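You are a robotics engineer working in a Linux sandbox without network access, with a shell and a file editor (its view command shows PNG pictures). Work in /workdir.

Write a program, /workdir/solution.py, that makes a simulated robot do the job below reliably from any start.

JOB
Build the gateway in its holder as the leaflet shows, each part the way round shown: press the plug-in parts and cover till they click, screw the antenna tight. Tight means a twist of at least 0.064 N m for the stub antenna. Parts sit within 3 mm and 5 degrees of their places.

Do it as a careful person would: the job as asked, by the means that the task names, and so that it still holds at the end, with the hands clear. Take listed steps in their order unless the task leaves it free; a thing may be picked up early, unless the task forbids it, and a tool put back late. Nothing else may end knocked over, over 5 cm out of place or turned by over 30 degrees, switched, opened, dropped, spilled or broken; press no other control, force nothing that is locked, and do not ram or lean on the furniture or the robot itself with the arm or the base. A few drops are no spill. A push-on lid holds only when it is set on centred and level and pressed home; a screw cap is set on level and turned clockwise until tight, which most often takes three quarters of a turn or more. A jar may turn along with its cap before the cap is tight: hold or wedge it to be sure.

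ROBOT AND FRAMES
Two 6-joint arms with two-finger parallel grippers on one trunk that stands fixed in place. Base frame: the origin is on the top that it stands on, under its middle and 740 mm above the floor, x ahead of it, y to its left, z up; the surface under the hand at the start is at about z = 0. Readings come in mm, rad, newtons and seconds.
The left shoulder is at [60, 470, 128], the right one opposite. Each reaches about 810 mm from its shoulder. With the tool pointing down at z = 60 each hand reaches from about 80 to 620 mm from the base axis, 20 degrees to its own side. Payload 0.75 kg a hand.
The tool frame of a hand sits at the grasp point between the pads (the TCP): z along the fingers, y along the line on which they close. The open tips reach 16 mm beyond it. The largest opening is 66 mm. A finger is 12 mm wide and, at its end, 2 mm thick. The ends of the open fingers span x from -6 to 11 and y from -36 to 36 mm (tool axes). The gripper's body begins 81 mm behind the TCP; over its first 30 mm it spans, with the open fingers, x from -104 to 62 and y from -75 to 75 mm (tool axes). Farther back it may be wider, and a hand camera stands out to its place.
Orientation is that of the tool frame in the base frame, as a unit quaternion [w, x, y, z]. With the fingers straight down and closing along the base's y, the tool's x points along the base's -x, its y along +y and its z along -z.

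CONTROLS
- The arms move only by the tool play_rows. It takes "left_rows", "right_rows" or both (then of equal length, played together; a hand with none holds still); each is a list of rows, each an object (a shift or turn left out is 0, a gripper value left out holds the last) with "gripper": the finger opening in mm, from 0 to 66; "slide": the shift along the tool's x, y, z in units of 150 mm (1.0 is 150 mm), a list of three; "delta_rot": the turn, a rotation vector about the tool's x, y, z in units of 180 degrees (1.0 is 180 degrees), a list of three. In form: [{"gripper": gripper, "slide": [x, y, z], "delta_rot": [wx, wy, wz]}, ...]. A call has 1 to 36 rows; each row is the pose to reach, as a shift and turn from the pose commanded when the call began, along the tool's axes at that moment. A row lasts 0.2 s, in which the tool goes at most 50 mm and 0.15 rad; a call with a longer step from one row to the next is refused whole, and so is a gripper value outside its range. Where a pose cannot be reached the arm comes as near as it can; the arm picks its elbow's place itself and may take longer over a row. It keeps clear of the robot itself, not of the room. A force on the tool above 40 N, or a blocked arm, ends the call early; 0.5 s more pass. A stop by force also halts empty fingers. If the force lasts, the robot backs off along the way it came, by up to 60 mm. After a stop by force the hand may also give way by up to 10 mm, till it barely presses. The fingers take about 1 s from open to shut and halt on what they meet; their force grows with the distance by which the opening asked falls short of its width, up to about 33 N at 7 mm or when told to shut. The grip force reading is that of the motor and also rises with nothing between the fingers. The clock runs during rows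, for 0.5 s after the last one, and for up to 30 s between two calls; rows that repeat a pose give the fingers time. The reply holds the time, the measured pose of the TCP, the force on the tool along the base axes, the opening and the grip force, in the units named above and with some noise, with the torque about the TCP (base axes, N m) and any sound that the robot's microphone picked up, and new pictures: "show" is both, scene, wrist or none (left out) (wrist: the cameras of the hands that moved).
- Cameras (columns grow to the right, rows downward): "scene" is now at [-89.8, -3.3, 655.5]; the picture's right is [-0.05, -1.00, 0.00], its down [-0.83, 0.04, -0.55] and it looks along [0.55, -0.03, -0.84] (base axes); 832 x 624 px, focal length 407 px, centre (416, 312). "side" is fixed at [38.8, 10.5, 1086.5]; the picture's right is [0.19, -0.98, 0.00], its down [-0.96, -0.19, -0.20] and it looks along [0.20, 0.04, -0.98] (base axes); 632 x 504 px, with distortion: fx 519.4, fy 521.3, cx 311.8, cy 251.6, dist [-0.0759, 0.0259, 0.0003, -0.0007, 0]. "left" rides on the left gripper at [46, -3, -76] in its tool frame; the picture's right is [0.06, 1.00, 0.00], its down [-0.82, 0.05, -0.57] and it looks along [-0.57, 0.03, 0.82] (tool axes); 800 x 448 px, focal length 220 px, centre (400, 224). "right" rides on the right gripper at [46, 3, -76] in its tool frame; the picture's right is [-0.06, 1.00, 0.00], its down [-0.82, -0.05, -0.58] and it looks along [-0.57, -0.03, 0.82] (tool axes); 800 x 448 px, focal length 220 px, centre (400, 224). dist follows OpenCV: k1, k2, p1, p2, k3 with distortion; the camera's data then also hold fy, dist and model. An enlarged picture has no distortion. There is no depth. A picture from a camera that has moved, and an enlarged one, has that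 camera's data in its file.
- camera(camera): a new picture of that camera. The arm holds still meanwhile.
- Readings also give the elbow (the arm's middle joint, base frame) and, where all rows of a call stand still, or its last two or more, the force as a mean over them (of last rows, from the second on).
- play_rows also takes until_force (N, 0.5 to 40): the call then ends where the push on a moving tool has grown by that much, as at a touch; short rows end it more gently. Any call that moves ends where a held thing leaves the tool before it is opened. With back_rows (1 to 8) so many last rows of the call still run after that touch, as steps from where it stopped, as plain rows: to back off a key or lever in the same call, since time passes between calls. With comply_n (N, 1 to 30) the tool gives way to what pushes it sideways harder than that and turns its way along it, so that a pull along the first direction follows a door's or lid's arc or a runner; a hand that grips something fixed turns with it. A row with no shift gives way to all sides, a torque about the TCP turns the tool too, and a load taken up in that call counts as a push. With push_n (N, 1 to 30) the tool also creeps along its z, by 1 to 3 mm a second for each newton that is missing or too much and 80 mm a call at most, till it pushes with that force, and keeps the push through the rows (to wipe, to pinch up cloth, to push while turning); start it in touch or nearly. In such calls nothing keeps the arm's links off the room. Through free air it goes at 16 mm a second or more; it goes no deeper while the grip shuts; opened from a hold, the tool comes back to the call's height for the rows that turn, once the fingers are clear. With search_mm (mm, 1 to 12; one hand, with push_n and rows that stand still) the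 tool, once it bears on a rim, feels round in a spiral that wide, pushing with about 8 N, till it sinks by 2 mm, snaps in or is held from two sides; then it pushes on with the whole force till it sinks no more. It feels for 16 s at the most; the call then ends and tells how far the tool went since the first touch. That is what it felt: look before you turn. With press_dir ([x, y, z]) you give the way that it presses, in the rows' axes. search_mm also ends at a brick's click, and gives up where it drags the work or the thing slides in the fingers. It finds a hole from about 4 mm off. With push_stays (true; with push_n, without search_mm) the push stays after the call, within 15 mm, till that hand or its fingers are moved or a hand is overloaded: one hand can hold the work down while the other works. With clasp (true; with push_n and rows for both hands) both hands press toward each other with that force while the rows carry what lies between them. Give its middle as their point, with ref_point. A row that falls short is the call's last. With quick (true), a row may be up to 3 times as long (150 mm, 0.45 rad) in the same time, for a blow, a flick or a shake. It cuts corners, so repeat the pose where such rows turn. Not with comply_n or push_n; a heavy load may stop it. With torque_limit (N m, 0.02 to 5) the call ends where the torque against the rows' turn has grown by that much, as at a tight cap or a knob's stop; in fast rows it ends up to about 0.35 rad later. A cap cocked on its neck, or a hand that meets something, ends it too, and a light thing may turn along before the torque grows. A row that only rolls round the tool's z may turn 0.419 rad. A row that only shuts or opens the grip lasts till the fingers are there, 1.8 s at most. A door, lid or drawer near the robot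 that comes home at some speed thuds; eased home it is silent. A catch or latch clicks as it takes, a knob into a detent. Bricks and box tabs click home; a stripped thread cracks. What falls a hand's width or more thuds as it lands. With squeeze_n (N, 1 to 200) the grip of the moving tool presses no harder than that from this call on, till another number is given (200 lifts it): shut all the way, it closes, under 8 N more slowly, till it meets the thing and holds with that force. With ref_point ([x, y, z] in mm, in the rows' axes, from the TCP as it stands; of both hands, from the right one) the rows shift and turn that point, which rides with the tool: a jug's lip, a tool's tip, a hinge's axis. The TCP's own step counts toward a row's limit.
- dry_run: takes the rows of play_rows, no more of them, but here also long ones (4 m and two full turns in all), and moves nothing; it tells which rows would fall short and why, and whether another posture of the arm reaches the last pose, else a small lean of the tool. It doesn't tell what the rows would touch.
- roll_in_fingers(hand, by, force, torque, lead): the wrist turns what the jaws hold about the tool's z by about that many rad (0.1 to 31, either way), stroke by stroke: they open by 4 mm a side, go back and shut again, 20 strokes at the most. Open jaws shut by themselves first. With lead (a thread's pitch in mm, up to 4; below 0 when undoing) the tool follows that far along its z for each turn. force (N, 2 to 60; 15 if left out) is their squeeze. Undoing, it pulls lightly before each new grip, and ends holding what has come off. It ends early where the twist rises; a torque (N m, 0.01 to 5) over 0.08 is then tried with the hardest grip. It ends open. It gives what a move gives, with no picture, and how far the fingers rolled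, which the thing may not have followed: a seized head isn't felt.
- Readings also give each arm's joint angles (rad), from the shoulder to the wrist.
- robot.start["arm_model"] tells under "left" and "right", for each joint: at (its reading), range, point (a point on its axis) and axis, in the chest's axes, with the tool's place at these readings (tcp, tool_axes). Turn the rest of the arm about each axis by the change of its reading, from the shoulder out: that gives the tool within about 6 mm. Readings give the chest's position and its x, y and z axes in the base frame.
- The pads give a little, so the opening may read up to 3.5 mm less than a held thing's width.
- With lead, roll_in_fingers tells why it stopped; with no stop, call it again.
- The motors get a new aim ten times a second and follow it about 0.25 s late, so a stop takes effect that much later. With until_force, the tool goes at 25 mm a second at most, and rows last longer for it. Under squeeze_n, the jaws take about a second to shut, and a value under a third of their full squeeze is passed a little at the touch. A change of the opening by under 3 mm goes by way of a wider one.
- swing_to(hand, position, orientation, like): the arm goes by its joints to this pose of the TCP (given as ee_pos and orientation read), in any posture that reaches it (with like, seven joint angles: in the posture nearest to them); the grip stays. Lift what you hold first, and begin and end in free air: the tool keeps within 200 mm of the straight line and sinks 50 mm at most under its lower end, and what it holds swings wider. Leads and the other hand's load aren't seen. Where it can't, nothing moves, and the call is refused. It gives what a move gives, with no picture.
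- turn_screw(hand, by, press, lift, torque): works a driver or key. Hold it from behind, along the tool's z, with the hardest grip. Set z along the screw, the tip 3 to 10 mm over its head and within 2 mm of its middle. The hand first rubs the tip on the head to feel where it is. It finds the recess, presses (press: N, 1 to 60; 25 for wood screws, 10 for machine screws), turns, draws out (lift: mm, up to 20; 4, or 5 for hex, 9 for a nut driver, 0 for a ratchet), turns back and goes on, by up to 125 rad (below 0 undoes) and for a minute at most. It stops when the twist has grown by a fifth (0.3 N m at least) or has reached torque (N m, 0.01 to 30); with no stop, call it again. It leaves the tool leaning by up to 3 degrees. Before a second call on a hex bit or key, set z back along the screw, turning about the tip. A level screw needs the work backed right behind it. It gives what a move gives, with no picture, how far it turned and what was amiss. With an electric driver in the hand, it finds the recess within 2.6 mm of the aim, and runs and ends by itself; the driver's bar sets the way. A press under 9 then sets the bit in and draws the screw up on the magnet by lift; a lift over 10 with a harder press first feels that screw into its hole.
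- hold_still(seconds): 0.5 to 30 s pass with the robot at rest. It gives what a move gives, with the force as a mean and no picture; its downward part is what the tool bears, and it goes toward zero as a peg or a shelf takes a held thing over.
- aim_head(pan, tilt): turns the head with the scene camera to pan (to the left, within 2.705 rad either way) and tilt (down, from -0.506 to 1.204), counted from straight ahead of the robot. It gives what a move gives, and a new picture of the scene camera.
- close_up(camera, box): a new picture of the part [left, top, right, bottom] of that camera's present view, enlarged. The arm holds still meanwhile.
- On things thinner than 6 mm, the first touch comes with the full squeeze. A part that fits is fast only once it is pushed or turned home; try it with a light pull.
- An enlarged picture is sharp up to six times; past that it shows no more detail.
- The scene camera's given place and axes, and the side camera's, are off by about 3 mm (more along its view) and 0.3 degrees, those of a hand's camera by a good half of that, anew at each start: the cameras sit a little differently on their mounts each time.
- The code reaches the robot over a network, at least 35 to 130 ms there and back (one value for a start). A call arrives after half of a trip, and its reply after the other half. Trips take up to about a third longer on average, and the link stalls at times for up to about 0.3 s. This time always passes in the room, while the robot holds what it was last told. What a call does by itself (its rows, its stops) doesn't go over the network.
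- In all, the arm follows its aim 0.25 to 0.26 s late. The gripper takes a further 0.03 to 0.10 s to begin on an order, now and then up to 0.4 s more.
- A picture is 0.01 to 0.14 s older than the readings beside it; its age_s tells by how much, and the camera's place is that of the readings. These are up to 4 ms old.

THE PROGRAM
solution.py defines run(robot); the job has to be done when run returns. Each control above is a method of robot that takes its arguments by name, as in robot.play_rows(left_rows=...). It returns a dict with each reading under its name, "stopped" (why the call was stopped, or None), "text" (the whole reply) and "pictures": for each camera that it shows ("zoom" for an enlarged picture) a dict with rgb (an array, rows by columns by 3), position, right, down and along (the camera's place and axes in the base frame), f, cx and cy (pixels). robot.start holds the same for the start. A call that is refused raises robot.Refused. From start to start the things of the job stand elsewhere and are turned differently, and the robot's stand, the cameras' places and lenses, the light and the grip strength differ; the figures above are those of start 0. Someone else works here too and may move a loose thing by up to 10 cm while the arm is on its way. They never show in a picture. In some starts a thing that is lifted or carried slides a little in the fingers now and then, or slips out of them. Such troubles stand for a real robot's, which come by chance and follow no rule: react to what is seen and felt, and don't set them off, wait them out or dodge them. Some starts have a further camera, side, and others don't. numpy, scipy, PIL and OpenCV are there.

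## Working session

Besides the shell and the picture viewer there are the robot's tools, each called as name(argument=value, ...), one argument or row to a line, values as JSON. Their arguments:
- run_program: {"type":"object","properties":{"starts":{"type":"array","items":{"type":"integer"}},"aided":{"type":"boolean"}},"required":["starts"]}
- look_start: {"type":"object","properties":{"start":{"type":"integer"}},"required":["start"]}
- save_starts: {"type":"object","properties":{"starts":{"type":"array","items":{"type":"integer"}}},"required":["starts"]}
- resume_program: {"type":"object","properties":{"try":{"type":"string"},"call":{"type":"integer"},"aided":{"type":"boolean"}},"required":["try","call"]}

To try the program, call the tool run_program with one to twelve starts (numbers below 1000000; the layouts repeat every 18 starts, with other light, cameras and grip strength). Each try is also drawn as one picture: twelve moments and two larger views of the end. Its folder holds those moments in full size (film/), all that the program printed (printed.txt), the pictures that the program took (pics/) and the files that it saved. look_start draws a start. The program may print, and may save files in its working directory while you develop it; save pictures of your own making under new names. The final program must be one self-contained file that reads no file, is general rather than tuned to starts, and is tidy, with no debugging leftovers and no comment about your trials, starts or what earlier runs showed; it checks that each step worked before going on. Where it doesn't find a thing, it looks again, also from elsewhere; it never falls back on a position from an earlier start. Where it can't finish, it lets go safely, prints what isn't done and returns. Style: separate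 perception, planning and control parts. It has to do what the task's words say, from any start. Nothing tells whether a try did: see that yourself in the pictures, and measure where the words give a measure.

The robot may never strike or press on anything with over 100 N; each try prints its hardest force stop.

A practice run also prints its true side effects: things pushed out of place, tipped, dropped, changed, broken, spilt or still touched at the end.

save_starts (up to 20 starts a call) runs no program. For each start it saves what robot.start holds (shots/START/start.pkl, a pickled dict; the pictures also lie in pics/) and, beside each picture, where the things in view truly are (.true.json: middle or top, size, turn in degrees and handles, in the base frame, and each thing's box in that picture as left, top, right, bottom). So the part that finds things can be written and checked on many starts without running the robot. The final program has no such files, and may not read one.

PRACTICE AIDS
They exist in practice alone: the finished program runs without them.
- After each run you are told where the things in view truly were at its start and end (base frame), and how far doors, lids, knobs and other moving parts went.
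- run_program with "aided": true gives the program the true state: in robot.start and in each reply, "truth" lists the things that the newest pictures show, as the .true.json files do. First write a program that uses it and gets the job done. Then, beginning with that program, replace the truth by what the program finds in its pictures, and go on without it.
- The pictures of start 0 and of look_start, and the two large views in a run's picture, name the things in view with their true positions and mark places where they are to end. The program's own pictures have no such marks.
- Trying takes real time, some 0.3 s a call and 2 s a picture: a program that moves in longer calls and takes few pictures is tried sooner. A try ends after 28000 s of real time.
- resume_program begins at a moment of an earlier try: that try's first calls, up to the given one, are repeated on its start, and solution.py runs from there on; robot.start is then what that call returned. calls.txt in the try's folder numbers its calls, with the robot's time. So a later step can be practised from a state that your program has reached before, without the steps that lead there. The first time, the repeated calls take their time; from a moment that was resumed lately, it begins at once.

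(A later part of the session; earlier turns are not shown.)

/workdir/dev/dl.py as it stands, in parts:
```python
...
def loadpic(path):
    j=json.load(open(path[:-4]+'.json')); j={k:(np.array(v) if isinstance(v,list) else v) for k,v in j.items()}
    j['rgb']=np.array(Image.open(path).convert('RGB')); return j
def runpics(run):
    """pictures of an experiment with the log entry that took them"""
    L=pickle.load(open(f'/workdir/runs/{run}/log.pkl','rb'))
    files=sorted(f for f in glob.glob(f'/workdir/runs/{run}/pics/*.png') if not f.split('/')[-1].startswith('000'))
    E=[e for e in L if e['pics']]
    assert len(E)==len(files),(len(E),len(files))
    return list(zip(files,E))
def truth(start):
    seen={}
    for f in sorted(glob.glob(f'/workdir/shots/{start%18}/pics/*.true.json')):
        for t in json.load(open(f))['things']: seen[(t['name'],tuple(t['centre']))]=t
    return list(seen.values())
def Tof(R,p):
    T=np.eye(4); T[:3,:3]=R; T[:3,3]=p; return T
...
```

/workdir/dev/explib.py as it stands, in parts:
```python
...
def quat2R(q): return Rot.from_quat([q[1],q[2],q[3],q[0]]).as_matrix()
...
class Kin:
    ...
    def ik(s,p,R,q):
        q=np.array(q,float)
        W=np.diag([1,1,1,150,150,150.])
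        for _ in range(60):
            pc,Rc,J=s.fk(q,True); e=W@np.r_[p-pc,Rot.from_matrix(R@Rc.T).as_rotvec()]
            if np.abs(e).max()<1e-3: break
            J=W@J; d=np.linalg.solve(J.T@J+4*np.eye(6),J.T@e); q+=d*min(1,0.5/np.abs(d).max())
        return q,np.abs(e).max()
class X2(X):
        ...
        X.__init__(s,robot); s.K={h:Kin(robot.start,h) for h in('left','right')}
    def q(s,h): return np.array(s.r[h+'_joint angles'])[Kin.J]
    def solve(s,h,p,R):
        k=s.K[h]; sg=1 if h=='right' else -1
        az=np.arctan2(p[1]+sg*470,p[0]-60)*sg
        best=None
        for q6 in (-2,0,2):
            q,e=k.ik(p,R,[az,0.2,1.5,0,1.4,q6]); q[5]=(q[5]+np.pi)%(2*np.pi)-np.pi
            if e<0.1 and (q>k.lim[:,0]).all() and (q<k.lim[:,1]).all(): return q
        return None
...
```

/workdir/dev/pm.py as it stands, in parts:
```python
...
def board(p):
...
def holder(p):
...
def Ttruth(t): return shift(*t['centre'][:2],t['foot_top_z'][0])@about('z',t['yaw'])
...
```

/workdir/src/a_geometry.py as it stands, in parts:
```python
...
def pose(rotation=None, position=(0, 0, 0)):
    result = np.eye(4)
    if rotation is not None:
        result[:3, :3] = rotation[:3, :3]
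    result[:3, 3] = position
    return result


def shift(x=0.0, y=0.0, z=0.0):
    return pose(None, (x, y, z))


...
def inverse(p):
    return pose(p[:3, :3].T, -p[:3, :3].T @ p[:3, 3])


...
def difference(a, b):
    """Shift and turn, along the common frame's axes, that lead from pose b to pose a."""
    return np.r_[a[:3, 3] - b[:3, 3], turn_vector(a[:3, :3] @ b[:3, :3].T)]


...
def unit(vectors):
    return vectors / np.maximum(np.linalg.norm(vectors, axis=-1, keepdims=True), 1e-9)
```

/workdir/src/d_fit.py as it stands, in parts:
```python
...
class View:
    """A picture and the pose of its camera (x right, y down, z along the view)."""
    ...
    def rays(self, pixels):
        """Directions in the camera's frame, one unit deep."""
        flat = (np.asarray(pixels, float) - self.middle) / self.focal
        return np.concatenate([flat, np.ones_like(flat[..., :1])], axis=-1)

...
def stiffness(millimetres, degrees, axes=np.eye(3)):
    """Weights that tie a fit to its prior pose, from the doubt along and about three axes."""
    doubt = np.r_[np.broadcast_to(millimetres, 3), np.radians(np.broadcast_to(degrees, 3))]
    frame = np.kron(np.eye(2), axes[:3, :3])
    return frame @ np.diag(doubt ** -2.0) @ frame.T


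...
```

```bash
cd /workdir && cat dev/pm.py dev/t3.py dev/e4.py
```

```text
# parametric models for measuring
import sys; sys.path.insert(0,'/workdir/dev')
from dl import *
for f in ('a_geometry','b_model','d_fit'): exec(open(f'/workdir/src/{f}.py').read())
PCB=(75,135,95); BLACK=(32,32,40); CHAR=(62,60,66); GOLD=(225,190,115); WHITE=(222,218,215)
GPAD=(95,175,112); BPAD=(95,140,215); GREEN=(75,155,80); ORANGE=(205,110,55); RED=(190,65,60); YEL=(210,172,60); PURP=(105,65,155)
def board(p):
    m=Model(); t=p['t']
    m.block(p['X'],p['Y'],p['L'],p['W'],0,t,PCB,trust=.5,creases=False)
    for k,col in(('g',GPAD),('b',BPAD)):
        x,y=p[k+'x'],p['my']
        m.rim(x,y,p['ml'],p['mw'],p['mwall'],t,p['mh'],BLACK)
        m.mark(rectangle(x,y,p['ml'],p['mw']),p['fz'],col,trust=0)
        m.mark(rectangle(x+p['wx'],y,p['wl'],p['ww']),p['fz'],WHITE,2)
        for i in range(6):
            for s in(-1,1): m.mark(circle(x+(i-2.5)*p['dp'],y+s*p['dy'],p['dd'],8),p['fz'],GOLD,2)
    for k in('r1','r2'):
        x,y=p[k+'x'],p['ry']
        m.rim(x,y,p['rl'],p['rw'],p['rwall'],t,p['rh'],BLACK)
        m.mark(rectangle(x,y,p['rl'],p['rw']),p['fz'],CHAR,trust=0)
        for a in(-1,1):
            for b in(-1,1): m.mark(circle(x+a*p['rdx'],y+b*p['rdy'],p['dd'],8),p['fz'],GOLD,2)
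    x,y=p['cx'],p['cy']
    m.rim(x,y,p['cl'],p['cw'],p['cwall'],t,p['ch'],BLACK)
    m.mark(rectangle(x,y,p['cl'],p['cw']),p['fz'],CHAR,trust=0)
    m.mark(rectangle(p['redx'],y,p['redl'],p['redw']),p['fz'],RED,2)
    for k,n,col in(('s',4,GREEN),('p',3,ORANGE)):
        x,y=p[k+'x'],p['ty']
        m.rim(x,y,p[k+'l'],p['tw'],p['twall'],t,p['th'],col)
        m.mark(rectangle(x,y,p[k+'l'],p['tw']),p['fz'],col,trust=0)
        for i in range(n): m.mark(circle(x+(i-(n-1)/2)*p['tp'],y,p['dd'],8),p['fz'],(185,160,85),2)
    m.block(p['Dx'],p['Dy'],p['Dl'],p['Dw'],t,p['Dh'],(58,56,62),bevel=p['Db'],creases=False)
    for k in 'ABCE': m.mark(rectangle(p[k+'x'],p[k+'y'],p[k+'l'],p[k+'w']),p['chip'],CHAR)
    for k in('h1','h2'): m.mark(circle(p[k+'x'],p[k+'y'],p['hd']),t,None)
    m.prism(circle(p['ax'],p['ay'],p['ad']),t,p['ah'],(150,125,50),creases=False)
    return m
PB=dict(t=1.6,L=147,W=77,gx=-48,bx=46.2,my=-3.6,ml=46.8,mw=32.8,mwall=1.6,mh=5.6,fz=1.7,wx=19.6,wl=5.2,ww=19.3,dp=5.73,dy=8,dd=2.6,
 r1x=-9,r2x=27,ry=29,rl=20.8,rw=13.8,rwall=1.5,rh=5.6,rdx=6,rdy=2.9,cx=-46.5,cy=29,cl=25.8,cw=15,cwall=1.5,ch=5.6,redx=-37.6,redl=7.6,redw=14.4,
 sx=-41,px=29.2,ty=-31.1,sl=21,pl=16,tw=11.8,twall=1.5,th=7.6,tp=5.08,Dx=-1,Dy=-3.6,Dl=22,Dw=28,Dh=21.6,Db=.6,
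 Ax=-8.2,Ay=-29.8,Al=10,Aw=10,Bx=7.8,By=-27.9,Bl=6,Bw=4,Cx=49.8,Cy=-29.8,Cl=8,Cw=6,Ex=-62.4,Ey=-29,El=4,Ew=8,chip=2.6,
 h1x=-68,h1y=33,h2x=66,h2y=-31.6,hd=4.8,ax=60,ay=32,ad=6,ah=32)
PB.update(X=0,Y=0,chip=1.8,gx=-47,bx=47,my=-3.5,mh=3.4,r1x=-8,r2x=28,rh=3.9,ch=3.9,cx=-45,redx=-36.5,sx=-40,px=30,ty=-31,th=7,Dx=0,Dy=-3,Dh=20,h1x=-67.5,h2x=66,ax=61,ah=29,Ax=-7.3,Bx=8.7,Cx=50.7,Ex=-61.5)
LIGHT=(190,190,188); PLATE=(150,150,148); SLATE=(88,92,98); NYLON=(222,224,218)
def cover(p):
    m=Model(); L=p['L']; h=p['hw']/2; W=p['W']/2
    m.block(0,p['hy'],L,2*h,0,p['H'],LIGHT)
    m.block(0,(-W-h+p['hy'])/2,L,W-h+p['hy'],0,p['fh'],LIGHT)
    m.block(0,(W+h+p['hy'])/2,L,W-h-p['hy'],0,p['bh'],LIGHT)
    m.mark(rectangle(0,p['hy'],p['gl'],p['gw']),p['H'],(50,58,72))
    m.mark(rectangle(p['sx'],p['ty'],p['sl'],p['tw']),p['fh'],(55,65,80))
    m.mark(rectangle(p['px'],p['ty'],p['pl'],p['tw']),p['fh'],(55,65,80))
    m.mark(circle(p['ax'],p['ay'],p['ad']),p['bh'],(45,45,52))
    return m
PC=dict(L=160,W=90,hw=45,hy=0,H=38,fh=11.5,bh=23,gl=145,gw=30,sx=-40,px=30,ty=-31,sl=22.5,pl=17.5,tw=13,ax=61,ay=32.5,ad=8.5)
def holder(p):
    m=Model()
    m.block(0,0,p['L'],p['W'],0,p['H'],PLATE,bevel=p['pb'],creases=False)
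    for a in(-1,1):
        for b in(-1,1):
            m.block(a*p['x1'],b*p['y1'],p['t'],p['l1'],p['H'],p['gh'],NYLON,bevel=p['gb'],creases=False)
            m.block(a*p['x2'],b*p['y2'],p['l2'],p['t'],p['H'],p['gh'],NYLON,bevel=p['gb'],creases=False)
            m.prism(circle(a*p['sx'],b*p['sy'],p['sd']),p['H'],p['sh'],(105,105,102),creases=False,trust=.4)
    m.block(p['hx'],p['hy'],p['hl'],p['hw'],p['H'],p['fz'],SLATE,creases=False)
    m.rim(p['hx'],p['hy'],p['il'],p['iw'],(p['hl']-p['il'])/2,p['fz'],p['lz'],SLATE)
    m.rim(p['hx'],p['hy'],p['il'],p['iw'],p['lw'],p['lz'],p['tz'],SLATE)
    m.block(p['rx'],p['ry'],p['rl'],p['rw'],p['H'],p['rz'],(180,62,52),creases=False)
    for k in('a','b'):
        m.prism(circle(p[k+'x'],p[k+'y'],p['bd']),p['fz'],p['bz'],SLATE)
        m.stack([(circle(p[k+'x'],p[k+'y'],p['pd']),p['bz']),(circle(p[k+'x'],p[k+'y'],p['pd']),p['pz']),(circle(p[k+'x'],p[k+'y'],p['pe']),p['pt'])],(150,150,152),creases=False)
    for k in('c','d'): m.prism(circle(p[k+'x'],p[k+'y'],p['bd']),p['fz'],p['bz'],SLATE)
    return m
PH=dict(L=206,W=130,H=8,pb=.7,x1=84.5,y1=39.3,t=8,l1=28,x2=70.3,y2=49.4,l2=20,gh=12,gb=.5,sx=96,sy=57.5,sd=8,sh=8.6,hx=0,hy=0,hl=160,hw=90,fz=10,il=149,iw=79,lz=16,lw=2,tz=19,
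 rx=0,ry=-46,rl=16,rw=2,rz=12,ax=-67.5,ay=33,bx=66,by=-31.5,cx=67.5,cy=33,dx=-66,dy=-31.5,bd=7.5,bz=14,pd=3.8,pz=18,pe=1.5,pt=24)
def module(p,kind=0):
    m=Model(); pcb,lab=(((60,110,75),(70,150,85)),((35,55,110),(85,140,215)))[kind]
    m.block(0,0,p['L'],p['W'],0,p['H'],(38,36,44),bevel=p['b'],creases=False)
    m.mark(rectangle(0,0,p['pl'],p['pw']),p['H'],pcb,trust=.7)
    m.block(p['cx'],0,p['cl'],p['cw'],p['H'],p['ch'],(165,170,178),creases=False,trust=.4)
    m.mark(rectangle(p['cx'],0,p['ll'],p['lw']),p['ch'],lab)
    m.rim(p['hx'],0,p['hl'],p['hw'],p['wall'],p['H'],p['hh'],(195,195,198))
    m.block(p['ix'],p['iy'],p['il'],p['iw'],p['H'],p['ih'],(45,43,50),creases=False)
    return m
PM=dict(L=46,W=32,H=6,b=.6,pl=43.5,pw=29,cx=-8,cl=25,cw=24,ch=12,ll=23.8,lw=22.8,hx=16.5,hl=5.5,hw=18,wall=1,hh=14,ix=8.5,iy=3,il=5,iw=7,ih=7)
def relay(p):
    m=Model(); m.block(0,0,p['L'],p['W'],0,p['H'],YEL,bevel=p['b'])
    for s in(-1,1): m.mark(rectangle(s*p['x'],0,p['l'],p['w']),p['H'],(48,44,42))
    return m
PR=dict(L=20,W=13,H=16,b=.4,x=6.5,l=2,w=8.4)
FRONT=about('x',90)
def terminal(p,n):
    m=Model(); col=GREEN if n==4 else ORANGE
    m.block(0,0,p['L'],p['W'],0,p['H'],col,bevel=p['b'])
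    for i in range(n):
        x=(i-(n-1)/2)*p['pitch']
        m.mark(circle(x,p['sy'],p['sd']),p['H'],(45,50,42))
        m.mark(rectangle(x,p['wz'],p['wl'],p['wh']),p['W']/2,(35,40,35),place=FRONT)
    return m
PS=dict(L=20.3,W=11,H=25,b=.4,pitch=5.08,sy=0,sd=3.6,wz=17,wl=3.2,wh=3.6); PP=dict(PS,L=15.2)
ALONG=about('y',90)
def cell(p):
    m=Model(); r=p['D']/2
    m.prism(circle(-r,0,p['D'],24),-p['L']/2,p['x'],PURP,place=ALONG)
    m.prism(circle(-r,0,p['D'],24),p['x'],p['e'],(190,62,58),place=ALONG)
    return m
PE=dict(L=25,D=14,x=6.5,e=12.5)
def antenna(p):
    m=Model()
    m.prism(circle(0,0,p['nd'],20),0,p['nh'],(185,125,65),creases=False)
    m.stack([(circle(0,0,p['d'],20),p['nh']),(circle(0,0,p['d1'],20),p['h1']),(circle(0,0,p['d2'],20),p['h2']),(circle(0,0,p['d3'],20),p['H'])],(45,43,48),creases=False)
    return m
PA=dict(nd=11,nh=9,d=12,d1=11.5,h1=50,d2=9,h2=56,d3=4,H=58)
def Ttruth(t): return shift(*t['centre'][:2],t['foot_top_z'][0])@about('z',t['yaw'])
def overlay(view,m,T,others=(),scale=1,crop=False,spacing=3):
    e=Edges(view,m,T,others,spacing); im=view.rgb.copy()
    if scale!=1: im=cv2.resize(im,None,fx=scale,fy=scale,interpolation=cv2.INTER_CUBIC)
    if len(e.points)==0: return im
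    u=view.project(apply(T,e.points)); f,s=e.search(T,3); r,_=e.misfit(T,f)
    for a,ss,rr in zip(u,s,r):
        cv2.circle(im,tuple(np.round((a*scale-.5)*16).astype(int)),8,(0,255,255) if ss>.15 and abs(rr)<1.5 else (255,0,255),-1,cv2.LINE_AA,4)
    if crop:
        lo=np.maximum((u.min(0)-15)*scale,0).astype(int); hi=((u.max(0)+15)*scale).astype(int); im=im[lo[1]:hi[1],lo[0]:hi[0]]
    return im
def tile(ims,out,W=1600):
    rows=[];cur=[];w=0
    for im in ims:
        if w+im.shape[1]>W and cur: rows.append(cur);cur=[];w=0
        cur.append(im); w+=im.shape[1]
    rows.append(cur); H=sum(max(i.shape[0] for i in r) for r in rows)
    S=np.zeros((H,max(sum(i.shape[1] for i in r) for r in rows),3),np.uint8); y=0
    for r in rows:
        x=0
        for im in r: S[y:y+im.shape[0],x:x+im.shape[1]]=im; x+=im.shape[1]
        y+=max(i.shape[0] for i in r)
    Image.fromarray(S).save(out)
def coarse(view,m,T,rad=60,others=(),step=4):
    """shift search by template"""
    u=view.project(apply(T,m.corners)); lo=np.maximum(u.min(0)-4,0); hi=np.minimum(u.max(0)+4,view.size)
    lo=(lo//step).astype(int); hi=(hi//step).astype(int)
    xs,ys=np.meshgrid(np.arange(lo[0],hi[0]),np.arange(lo[1],hi[1]))
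    h=Hits(view,[(m,T)]+list(others),(np.c_[xs.ravel(),ys.ravel()]+.5)*step)
    mask=((h.thing==0)&~np.isnan(h.colour[:,0])).reshape(xs.shape).astype('f4')
    t=tones(np.nan_to_num(h.colour)).reshape(*xs.shape,3)
    im=tones(cv2.resize(view.rgb,None,fx=1/step,fy=1/step,interpolation=cv2.INTER_AREA))
    r=rad//step; im=cv2.copyMakeBorder(im,r,r,r,r,cv2.BORDER_REPLICATE)[lo[1]:hi[1]+2*r,lo[0]:hi[0]+2*r]
    c=cv2.matchTemplate(im,t,cv2.TM_SQDIFF,mask=np.dstack([mask]*3)); j,i=np.unravel_index(c.argmin(),c.shape)
    d=np.array([i-r,j-r])*step
    cen=(lo+hi)/2*step; a=unit(view.rays(cen)); b=unit(view.rays(cen+d))
    return view.pose@pose(turn(np.cross(a,b)))@inverse(view.pose)@T
def bundle(build,p,data,fixed=(),iters=4,reach=3,sig=1.0):
    """data: list of [view,T,others,weights or None]; refines p and the poses"""
    keys=[k for k in p if k not in fixed]; p=dict(p); p0=dict(p)
    for it in range(iters):
        m=build(p); ends=np.concatenate([s.edges for s in m.solids])
        dE=[]
        for k in keys:
            q=dict(p); q[k]+=1e-3; dE.append((np.concatenate([s.edges for s in build(q).solids])-ends)/1e-3)
        dE=np.array(dE); A=np.eye(len(keys))/sig**2; b=np.array([p0[k]-p[k] for k in keys])/sig**2; sc=[]
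        for d in data:
            v,T,oth=d[:3]; W=stiffness(50,20) if len(d)<4 else d[3]; T0=T if len(d)<5 else d[4]
            f=Fit(m,[(v,oth)],T,W,(reach+1,reach),prior=T0); d[1]=T=f.pose; sc.append(f.score)
            e=Edges(v,m,T,oth,5); fo,s=e.search(T,reach); r,J=e.misfit(T,fo)
            w=e.weight*s/(1+(r/(.5*reach))**2)**2
            a0,a1=ends[e.edge,0],ends[e.edge,1]; sh=(np.linalg.norm(e.points-a0,axis=1)/np.linalg.norm(a1-a0,axis=1))[None,:,None]
            dP=dE[:,e.edge,0]*(1-sh)+dE[:,e.edge,1]*sh
            G=np.einsum('kni,ni->nk',dP@T[:3,:3].T,J[:,:3])
            H=np.linalg.inv(J.T@(J*w[:,None])+W); B=G.T@(J*w[:,None])
            A+=G.T@(G*w[:,None])-B@H@B.T; b+=G.T@(w*r)-B@H@(J.T@(w*r)+W@difference(T0,T))
        dx=np.linalg.solve(A,b)
        for k,x in zip(keys,dx): p[k]+=x
        print(it,'score',np.round(np.mean(sc),3),np.round(min(sc),2),'step',np.abs(dx).max().round(2))
    sd=np.sqrt(np.diag(np.linalg.inv(A)))
    print(', '.join(f'{k}={p[k]:.2f}'+(f'(±{s:.2f})' if s>.06 else '') for k,s in zip(keys,sd)))
    return p
from pm import *
def gather(name,m,items,z0=None,minscore=.35,rad=80):
    data=[]
    for st,f in items:
        t=[t for t in truth(st) if t['name']==name][0]
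        v=View(loadpic(f)); T=Ttruth(t)
        if z0 is not None: T[2,3]=z0
        T1=coarse(v,m,T,rad)
        ft=Fit(m,[(v,[])],T1,stiffness(15,5),(16,10,6,4,3))
        print(f[8:],round(ft.score,2),difference(ft.pose,T)*[1,1,1,57.3,57.3,57.3])
        if ft.score>minscore: data.append([v,ft.pose,[]])
    return data
def Z(st,run,sel):
    fs=sorted(glob.glob(f'../runs/{run}/pics/*zoom.png')); return [(st,fs[i]) for i in sel]
if __name__=='__main__':
    p,data=pickle.load(open('board.pkl','rb'))
    for d in data: d[1]=d[1]@shift(-.9,-.1,0)
    p=bundle(board,PB,data,fixed=('gx','t','bx','my','fz'),iters=4); pickle.dump((p,data),open('board2.pkl','wb'))
    ims=[]
    data=gather('gateway cover',cover(PC),Z(0,'006_start0',[6,17,18,19,20])+Z(11,'006_start11',[6,17,18,19,20])+Z(7,'004_start7',[6]))
    p=bundle(cover,PC,data,fixed=('L','H'),iters=4); ims+=[overlay(d[0],cover(p),d[1],crop=True,scale=1.3) for d in (data[0],data[2],data[5])]
    data=gather('gateway housing',holder(PH),Z(0,'006_start0',[10,21,22,23,24])+Z(11,'006_start11',[10,21,22,23,24]),0)
    p=bundle(holder,PH,data,fixed=('H','hl'),iters=5); ims+=[overlay(d[0],holder(p),d[1],crop=True,scale=1.3) for d in (data[0],data[1],data[3],data[7])]
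    pickle.dump((p,data),open('holder.pkl','wb'))
    tile(ims,'../view/a.png')
def run(robot):
    x=X2(robot); t0=time.time(); rng=np.random.default_rng(1)
    x.goto('right',[300,-480,200],Rd)
    T={t['name']:t for t in robot.start['truth']}
    x.goto('left',[300,480,120],Rz(180)@Rd@Ry(-10)) or x.goto('left',[300,480,120],Rz(120)@Rd)
    for g in (66,44,22,6):
        x.move('left',grip=g,hold=1); x.cam('left','fing'); x.zoom('left',[290,130,510,250],'fing')
    b=np.array(T['main board']['centre']); k=x.K['left']
    R=Rz(T['main board']['yaw']+180)@Rd
    x.goto('left',b+[0,0,100],R,grip=66)
    x.goto('left',b+[0,0,35],R)
    x.zoom('left',[330,90,463,165],'near'); x.zoom('left',[400,30,533,105],'near'); x.zoom('left',[280,120,413,195],'near'); x.zoom('left',[270,30,403,105],'near')
    def ident(h,p,R,n,tag):
        k=x.K[h]; x.goto(h,p,R); q0=x.solve(h,p,R); d=np.zeros(6); sg=np.ones(6)
        for i in range(n):
            sg=np.where(rng.random(6)<.22,-sg,sg); sg=np.where(np.abs(d)>.03,-np.sign(d),sg)
            d=d+sg*rng.choice([.002,.004,.008,.014],6)*[1,1,1.3,1.3,1.3,1.3]
            x.play(h,[k.fk(q0+d)],tag=tag)
            x.zoom(h,[200,0,600,224],tag)
    ident('left',b+[0,0,55],R,26,'id1')
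    x.goto('left',b+[0,0,120],R); x.goto('left',[250,480,200],Rd)
    hc=np.array(T['gateway housing']['centre'])
    x.goto('right',hc+[0,-20,120],Rd)
    ident('right',hc+[0,0,75],Rd,26,'id2')
    x.goto('right',hc+[0,-20,120],Rd)
    def views(h,t,dz,yaws,z,back=0):
        p=np.array(t['centre']); first=True
        for yw,tilt in yaws:
            R=Rz(t['yaw']+yw)@Rd@Ry(tilt); q=p-R[:,2]*dz-R[:,0]*back
            if x.solve(h,q,R) is None: print('skip',t['name'],yw); continue
            if first: x.goto(h,q+[0,0,50],R); first=False
            x.goto(h,q,R,grip=66)
            c=x.cam(h,t['name']); u=proj(c,p)
            a,b=400/z,224/z; uu=np.clip(u,[a,b],[800-a,448-b])
            x.zoom(h,[uu[0]-a,uu[1]-b,uu[0]+a,uu[1]+b],t['name'])
        x.goto(h,x.cmd[h][0]+[0,0,70],x.cmd[h][1])
    views('right',T['stub antenna'],50,[(30,-20),(150,-20)],2.2,0)
    views('right',T['power terminal'],35,[(60,-25),(150,-25),(240,-25)],3.5,0)
    x.goto('right',[300,-480,200],Rd)
    views('left',T['backup cell'],40,[(180,0),(250,0),(320,0),(30,0)],3.5,5)
    x.save(); print(time.time()-t0)
```

View /workdir/start0/pics/000_scene.png

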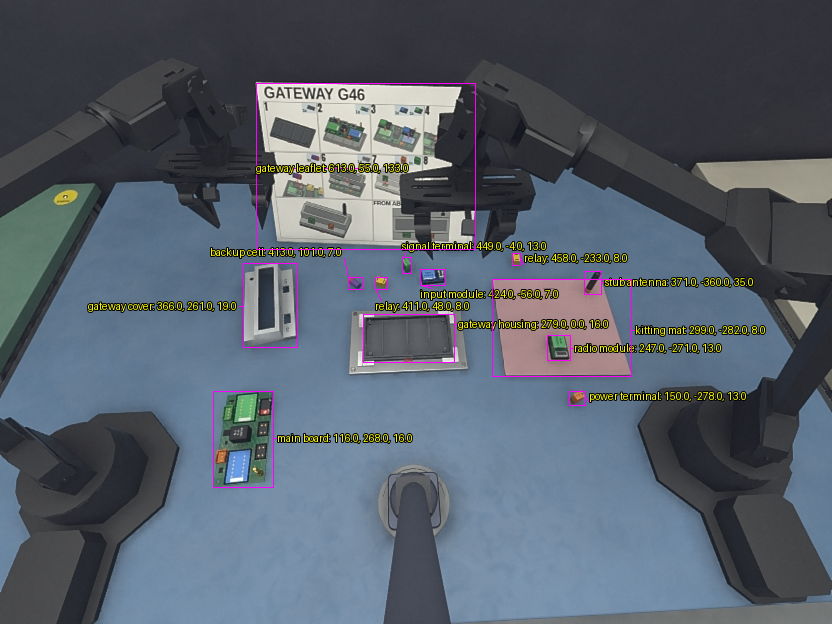

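```bash
cd /workdir && ls runs/008_start0/pics/*.png | head -120 | tr '\n' ' '; cat dev/sheet.py; python3 dev/sheet.py view/a.png 2 800 runs/008_start0/pics/00[5-9]*.png runs/008_start0/pics/01[0-5]*.png; head -30 runs/008_start0/calls.txt; cat runs/008_start0/printed.txt
```

```text
runs/008_start0/pics/000_left.png runs/008_start0/pics/000_right.png runs/008_start0/pics/000_scene.png runs/008_start0/pics/000_side.png runs/008_start0/pics/005_left.png runs/008_start0/pics/006_zoom.png runs/008_start0/pics/008_left.png runs/008_start0/pics/009_zoom.png runs/008_start0/pics/011_left.png runs/008_start0/pics/012_zoom.png runs/008_start0/pics/014_left.png runs/008_start0/pics/015_zoom.png runs/008_start0/pics/019_zoom.png runs/008_start0/pics/020_zoom.png runs/008_start0/pics/021_zoom.png runs/008_start0/pics/022_zoom.png runs/008_start0/pics/026_zoom.png runs/008_start0/pics/028_zoom.png runs/008_start0/pics/030_zoom.png runs/008_start0/pics/032_zoom.png runs/008_start0/pics/034_zoom.png runs/008_start0/pics/037_zoom.png runs/008_start0/pics/039_zoom.png runs/008_start0/pics/041_zoom.png runs/008_start0/pics/043_zoom.png runs/008_start0/pics/045_zoom.png runs/008_start0/pics/047_zoom.png runs/008_start0/pics/050_zoom.png runs/008_start0/pics/052_zoom.png runs/008_start0/pics/054_zoom.png runs/008_start0/pics/056_zoom.png runs/008_start0/pics/058_zoom.png runs/008_start0/pics/060_zoom.png runs/008_start0/pics/063_zoom.png runs/008_start0/pics/065_zoom.png runs/008_start0/pics/067_zoom.png runs/008_start0/pics/069_zoom.png runs/008_start0/pics/071_zoom.png runs/008_start0/pics/074_zoom.png runs/008_start0/pics/076_zoom.png runs/008_start0/pics/078_zoom.png runs/008_start0/pics/080_zoom.png runs/008_start0/pics/087_zoom.png runs/008_start0/pics/090_zoom.png runs/008_start0/pics/092_zoom.png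 runs/008_start0/pics/094_zoom.png runs/008_start0/pics/096_zoom.png runs/008_start0/pics/098_zoom.png runs/008_start0/pics/101_zoom.png runs/008_start0/pics/103_zoom.png runs/008_start0/pics/105_zoom.png runs/008_start0/pics/107_zoom.png runs/008_start0/pics/109_zoom.png runs/008_start0/pics/111_zoom.png runs/008_start0/pics/114_zoom.png runs/008_start0/pics/116_zoom.png runs/008_start0/pics/118_zoom.png runs/008_start0/pics/120_zoom.png runs/008_start0/pics/122_zoom.png runs/008_start0/pics/124_zoom.png runs/008_start0/pics/127_zoom.png runs/008_start0/pics/129_zoom.png runs/008_start0/pics/131_zoom.png runs/008_start0/pics/133_zoom.png runs/008_start0/pics/135_zoom.png runs/008_start0/pics/138_zoom.png runs/008_start0/pics/140_zoom.png runs/008_start0/pics/142_zoom.png runs/008_start0/pics/147_right.png runs/008_start0/pics/148_zoom.png runs/008_start0/pics/150_right.png runs/008_start0/pics/151_zoom.png runs/008_start0/pics/156_right.png runs/008_start0/pics/157_zoom.png runs/008_start0/pics/159_right.png runs/008_start0/pics/160_zoom.png runs/008_start0/pics/163_right.png runs/008_start0/pics/164_zoom.png runs/008_start0/pics/170_left.png runs/008_start0/pics/171_zoom.png runs/008_start0/pics/174_left.png runs/008_start0/pics/175_zoom.png runs/008_start0/pics/177_left.png runs/008_start0/pics/178_zoom.png runs/008_start0/pics/180_left.png runs/008_start0/pics/181_zoom.png import sys
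from PIL import Image, ImageDraw
def sheet(files,out,cols=2,w=None,crop=None,label=True):
    ims=[Image.open(f).convert('RGB') for f in files]
    if crop: ims=[im.crop(crop) for im in ims]
    if w: ims=[im.resize((w,int(im.height*w/im.width)),Image.LANCZOS) for im in ims]
    W=max(i.width for i in ims); H=max(i.height for i in ims)
    S=Image.new('RGB',(W*cols,H*((len(ims)+cols-1)//cols)))
    for k,im in enumerate(ims):
        if label: ImageDraw.Draw(im).text((4,2),'/'.join(files[k].split('/')[-3:]),fill=(255,255,0))
        S.paste(im,((k%cols)*W,(k//cols)*H))
    S.save(out)
if __name__=='__main__':
    out,cols,w=sys.argv[1],int(sys.argv[2]),int(sys.argv[3])
    sheet(sys.argv[4:],out,cols,w or None)
1 2.6 s play_rows
2 4.7 s play_rows
3 5.7 s play_rows
4 5.9 s camera
5 6.0 s close_up
6 7.5 s play_rows
7 7.6 s camera
8 7.8 s close_up
9 9.0 s play_rows
10 9.1 s camera
11 9.3 s close_up
12 10.5 s play_rows
13 10.6 s camera
14 10.8 s close_up
15 12.8 s play_rows
16 14.0 s play_rows
17 14.2 s close_up
18 14.3 s close_up
19 14.4 s close_up
20 14.6 s close_up
21 15.6 s play_rows
22 16.5 s play_rows
23 16.6 s close_up
24 17.6 s play_rows
25 17.7 s close_up
26 18.5 s play_rows
27 18.7 s close_up
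28 19.5 s play_rows
29 19.6 s close_up
30 20.5 s play_rows
no ik [300, 480, 120]
169.4018998146057
```

View /workdir/view/a.png

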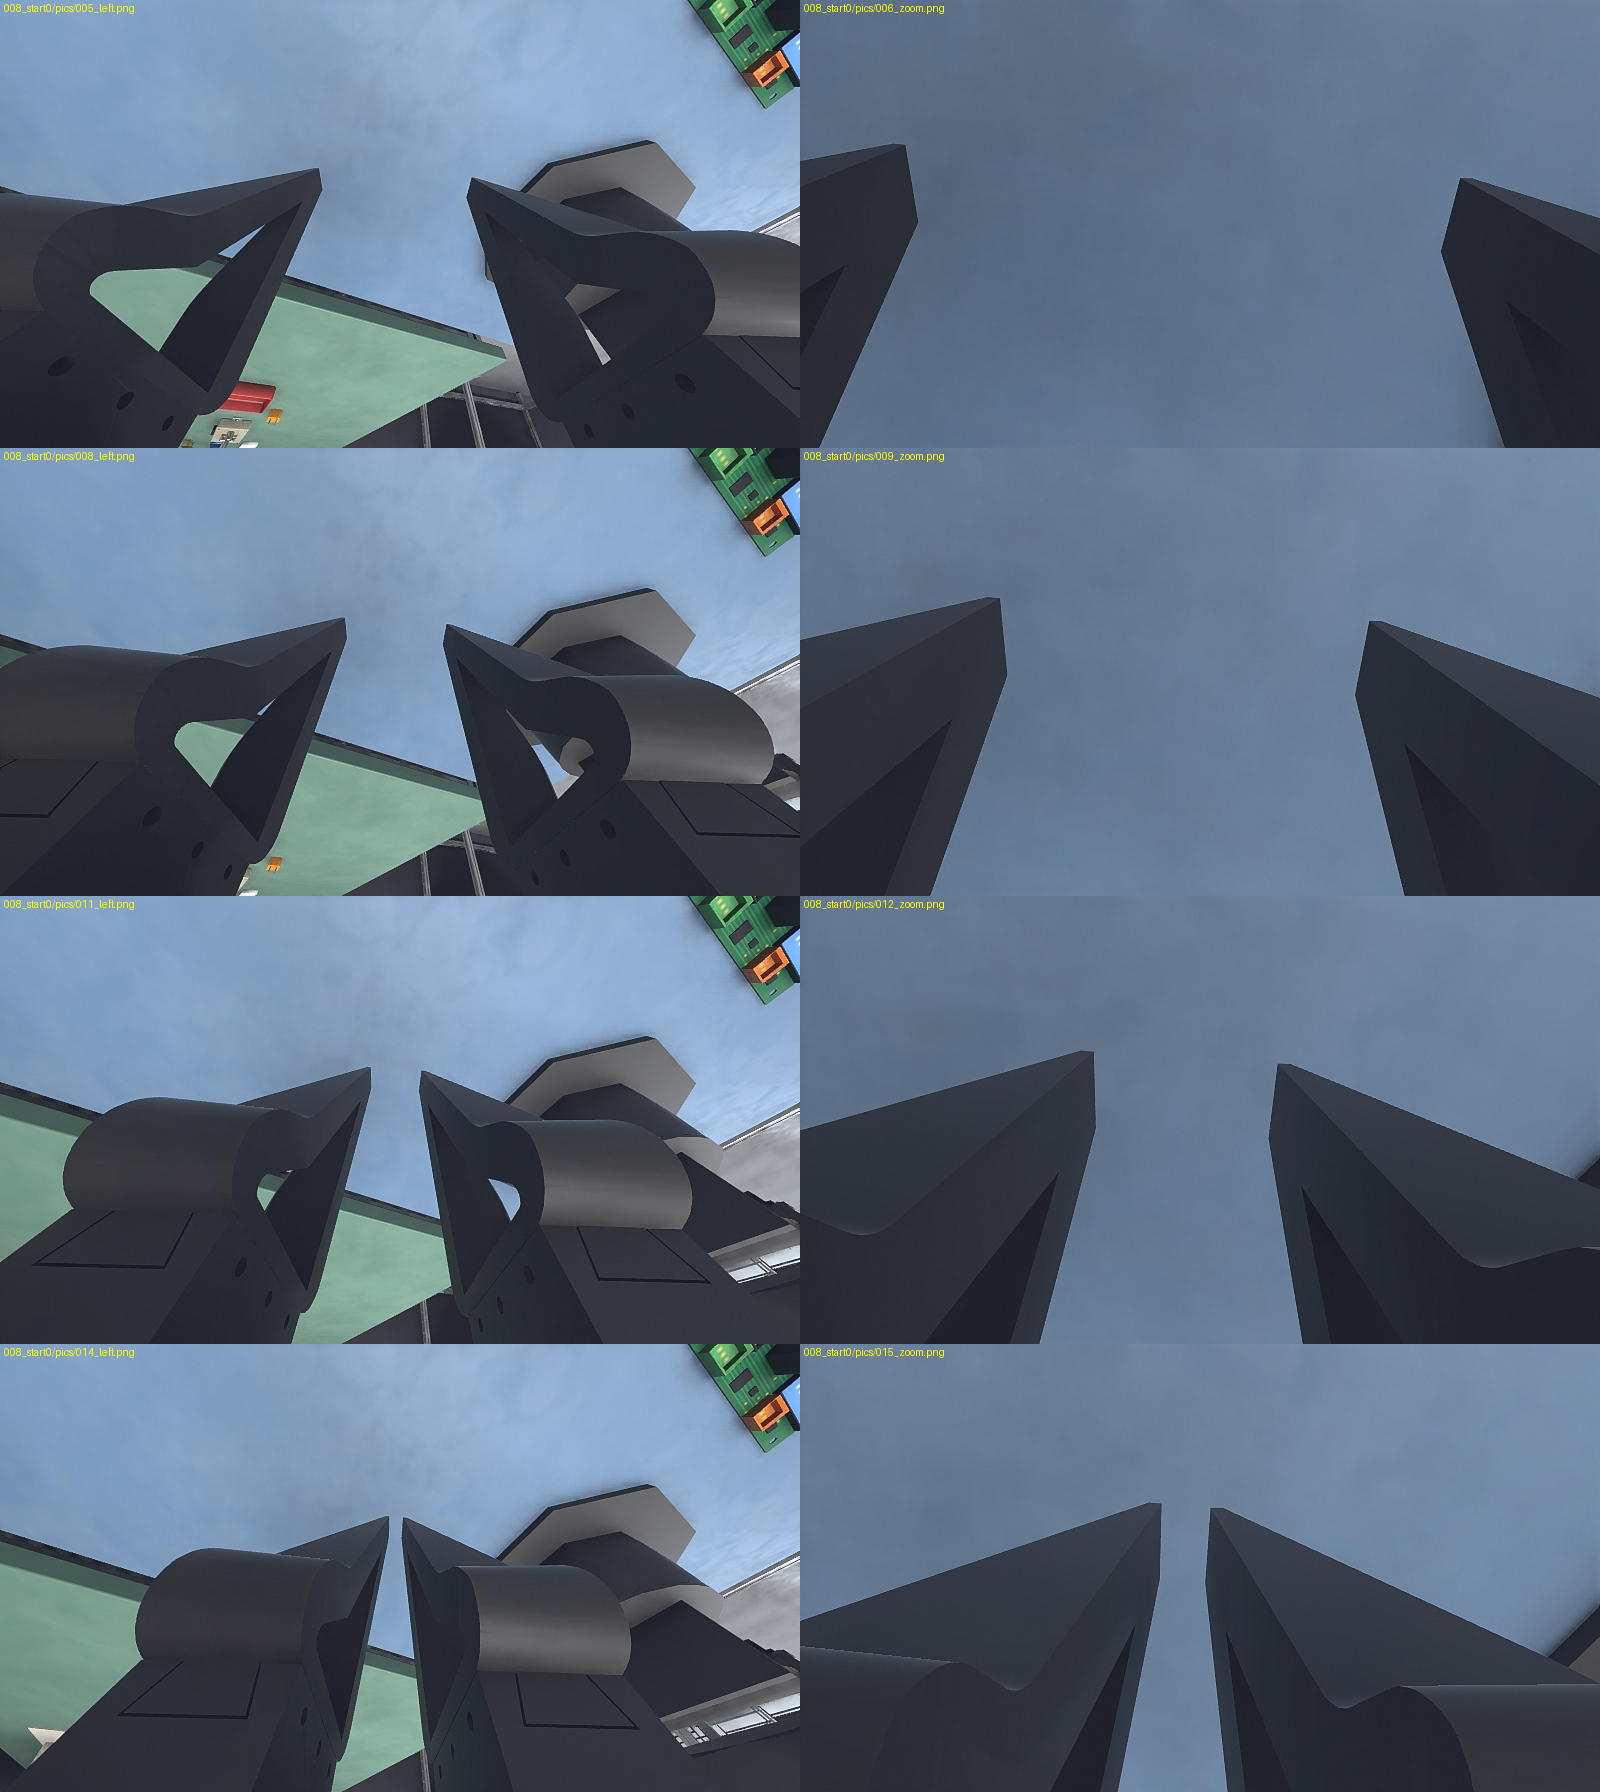

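```bash
cd /workdir/dev && cat > t4.py <<'E'
from pm import *
P=[(f,e) for f,e in runpics('008_start0') if e['tag']=='fing']
V=[]
for f,e in P:
    v=View(loadpic(f)); r=e['r']; T=Tof(quat2R(r['left_orientation']),r['left_ee_pos'])
    v.pose=inverse(T)@v.told; v.gap=r['left_finger_gap']; V.append(v); print(v.gap,v.focal,v.middle,v.pose[:3,3],v.pose[:3,2])
def tri(obs):
    A=np.zeros((3,3)); b=np.zeros(3); L=[]
    for i,side,u in obs:
        v=V[i]; d=unit(v.pose[:3,:3]@v.rays(np.array(u,float)+.5)); o=v.pose[:3,3].copy()
        o[1]=side*o[1]-v.gap/2; d[1]*=side
        M=np.eye(3)-np.outer(d,d); A+=M; b+=M@o; L.append((M,o))
    p=np.linalg.solve(A,b); return p,np.array([np.linalg.norm(M@(p-o)) for M,o in L])
print('tip top',*tri([(1,-1,(105,145)),(1,1,(661,178)),(3,-1,(200,150)),(3,1,(569,173)),(5,-1,(294,155)),(5,1,(478,168)),(7,-1,(361,159)),(7,1,(411,164))]))
print('tip top outer',*tri([(1,-1,(92,143)),(1,1,(673,178)),(3,-1,(187,149)),(3,1,(582,173)),(5,-1,(281,154)),(5,1,(491,168)),(7,-1,(349,158)),(7,1,(424,164))]))
print('tip bot',*tri([(1,-1,(118,222)),(1,1,(641,251)),(3,-1,(207,227)),(3,1,(555,247)),(5,-1,(296,231)),(5,1,(469,242)),(7,-1,(360,234)),(7,1,(406,238))]))
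print('notch inner',*tri([(0,-1,(196,216)),(0,1,(588,236)),(2,-1,(253,219)),(2,1,(532,233)),(4,-1,(308,222)),(4,1,(477,230))]))
print('root bot',*tri([(0,-1,(222,407)),(2,-1,(266,410)),(4,-1,(309,411)),(6,-1,(344,412)),(4,1,(462,414))]))
print('round end inner',*tri([(0,-1,(47,313)),(2,-1,(140,317)),(4,-1,(235,317)),(6,-1,(303,320)),(0,1,(705,335)),(2,1,(621,334)),(4,1,(537,332)),(6,1,(476,330))]))
print('round end outer',*tri([(4,-1,(76,313)),(6,-1,(145,316)),(2,1,(766,337)),(4,1,(684,334)),(6,1,(623,331))]))
# inner-face outline at gap 66
v=V[0]
for u in [(319,168),(322,189),(196,216),(170,211),(125,205),(80,215),(45,245),(33,280),(47,313),(205,414),(222,407),(180,447)]:
    d=v.pose[:3,:3]@v.rays(np.array(u,float)+.5); o=v.pose[:3,3]; print(u,o+d*(-v.gap/2-o[1])/d[1])
E
python3 t4.py
```

```text
65.9 220.1 [400. 224.] [ 46.99  -2.67 -77.26] [-0.57  0.04  0.82]
65.9 800.4 [400.  347.6] [ 46.99  -2.67 -77.26] [-0.57  0.04  0.82]
44.0 220.1 [400. 224.] [ 46.99  -2.67 -77.16] [-0.57  0.04  0.82]
44.0 800.4 [400.  347.6] [ 46.99  -2.67 -77.16] [-0.57  0.04  0.82]
22.1 220.1 [400. 224.] [ 46.91  -2.72 -77.27] [-0.57  0.04  0.82]
22.1 800.4 [400.  347.6] [ 46.91  -2.72 -77.27] [-0.57  0.04  0.82]
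6.1 220.1 [400. 224.] [ 46.91  -2.72 -77.27] [-0.57  0.04  0.82]
6.1 800.4 [400.  347.6] [ 46.91  -2.72 -77.27] [-0.57  0.04  0.82]
tip top [10.26  0.05 13.68] [2.05 1.62 1.91 1.93 1.86 2.06 1.92 2.14]
tip top outer [10.3   1.58 13.76] [2.05 1.66 1.91 1.87 1.87 2.02 1.82 2.11]
tip bot [ 0.22  0.01 13.8 ] [2.02 1.64 1.91 1.83 1.8  1.99 1.75 2.03]
notch inner [ 21.38   5.9  -41.64] [1.23 0.82 1.47 1.66 2.03 2.25]
root bot [-22.99   8.56 -59.3 ] [0.42 0.45 1.04 0.53 2.21]
round end inner [ 20.92   7.78 -62.09] [1.23 1.66 2.01 2.06 1.   1.63 2.13 2.2 ]
round end outer [ 18.92  29.38 -60.79] [1.24 1.04 0.04 0.8  1.52]
(319, 168) [ 12.59 -32.95   8.04]
(322, 189) [  3.44 -32.95   7.74]
(196, 216) [ 26.54 -32.95 -48.69]
(170, 211) [ 29.3  -32.95 -51.67]
(125, 205) [ 32.54 -32.95 -55.61]
(80, 215) [ 33.54 -32.95 -59.25]
(45, 245) [ 32.51 -32.95 -62.5 ]
(33, 280) [ 30.43 -32.95 -64.64]
(47, 313) [ 27.34 -32.95 -65.75]
(205, 414) [ -3.2  -32.95 -65.11]
(222, 407) [ -7.13 -32.95 -63.09]
(180, 447) [ -1.66 -32.95 -69.38]
```

```bash
cd /workdir/dev && cat > t5.py <<'E'
from pm import *
import matplotlib; matplotlib.use('Agg'); import matplotlib.pyplot as plt
st=pickle.load(open('../shots/0/start.pkl','rb'))
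out={}
for tag,h,m,name,z0 in(('id1','left',board(pickle.load(open('board2.pkl','rb'))[0]),'main board',None),('id2','right',holder(pickle.load(open('holder.pkl','rb'))[0]),'gateway housing',0)):
    P=[(f,e) for f,e in runpics('008_start0') if e['tag']==tag]
    t=[t for t in truth(0) if t['name']==name][0]; T0=Ttruth(t)
    if z0 is not None: T0[2,3]=z0
    k=Kin(st,h); rows=[]; T=None
    for f,e in P:
        v=View(loadpic(f)); r=e['r']; Tr=Tof(quat2R(r[h+'_orientation']),r[h+'_ee_pos'])
        if T is None:
            best=None
            for dx in(-10,0,10):
                for dy in(-10,0,10):
                    ft=Fit(m,[(v,[])],shift(dx,dy,0)@T0,stiffness(15,5),(24,16,10,6,4,3))
                    if best is None or ft.score>best.score: best=ft
            T=best.pose
        ft=Fit(m,[(v,[])],T,stiffness(15,5),(10,6,4,3)); T=ft.pose
        true=T0@inverse(T)@Tr
        q=np.array(r[h+'_joint angles'])[Kin.J]
        qc,_=k.ik(*e['cmd'][h],q); qr,_=k.ik(Tr[:3,3],Tr[:3,:3],q); qt,_=k.ik(true[:3,3],true[:3,:3],q)
        rows.append((qc,q,qr,qt)); print(round(ft.score,2),difference(true,Tr)*[1,1,1,57.3,57.3,57.3],(qc-qr)*1e3)
    out[tag]=np.array(rows)
pickle.dump(out,open('id.pkl','wb'))
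fig,ax=plt.subplots(6,2,figsize=(16,15))
for c,tag in enumerate(out):
    a=out[tag]*1e3
    for j in range(6):
        o=a[:,0,j].mean()
        ax[j,c].plot(a[:,0,j]-o,'k.-'); ax[j,c].plot(a[:,2,j]-o,'b.-'); ax[j,c].plot(a[:,3,j]-a[:,3,j].mean()+a[:,2,j].mean()-o,'r.-'); ax[j,c].grid()
plt.tight_layout(); plt.savefig('../view/a.png',dpi=90)
E
python3 t5.py
```

```text
Traceback (most recent call last):
  File "/workdir/dev/t5.py", line 2, in <module>
    import matplotlib; matplotlib.use('Agg'); import matplotlib.pyplot as plt
    ^^^^^^^^^^^^^^^^^
ModuleNotFoundError: No module named 'matplotlib'
```

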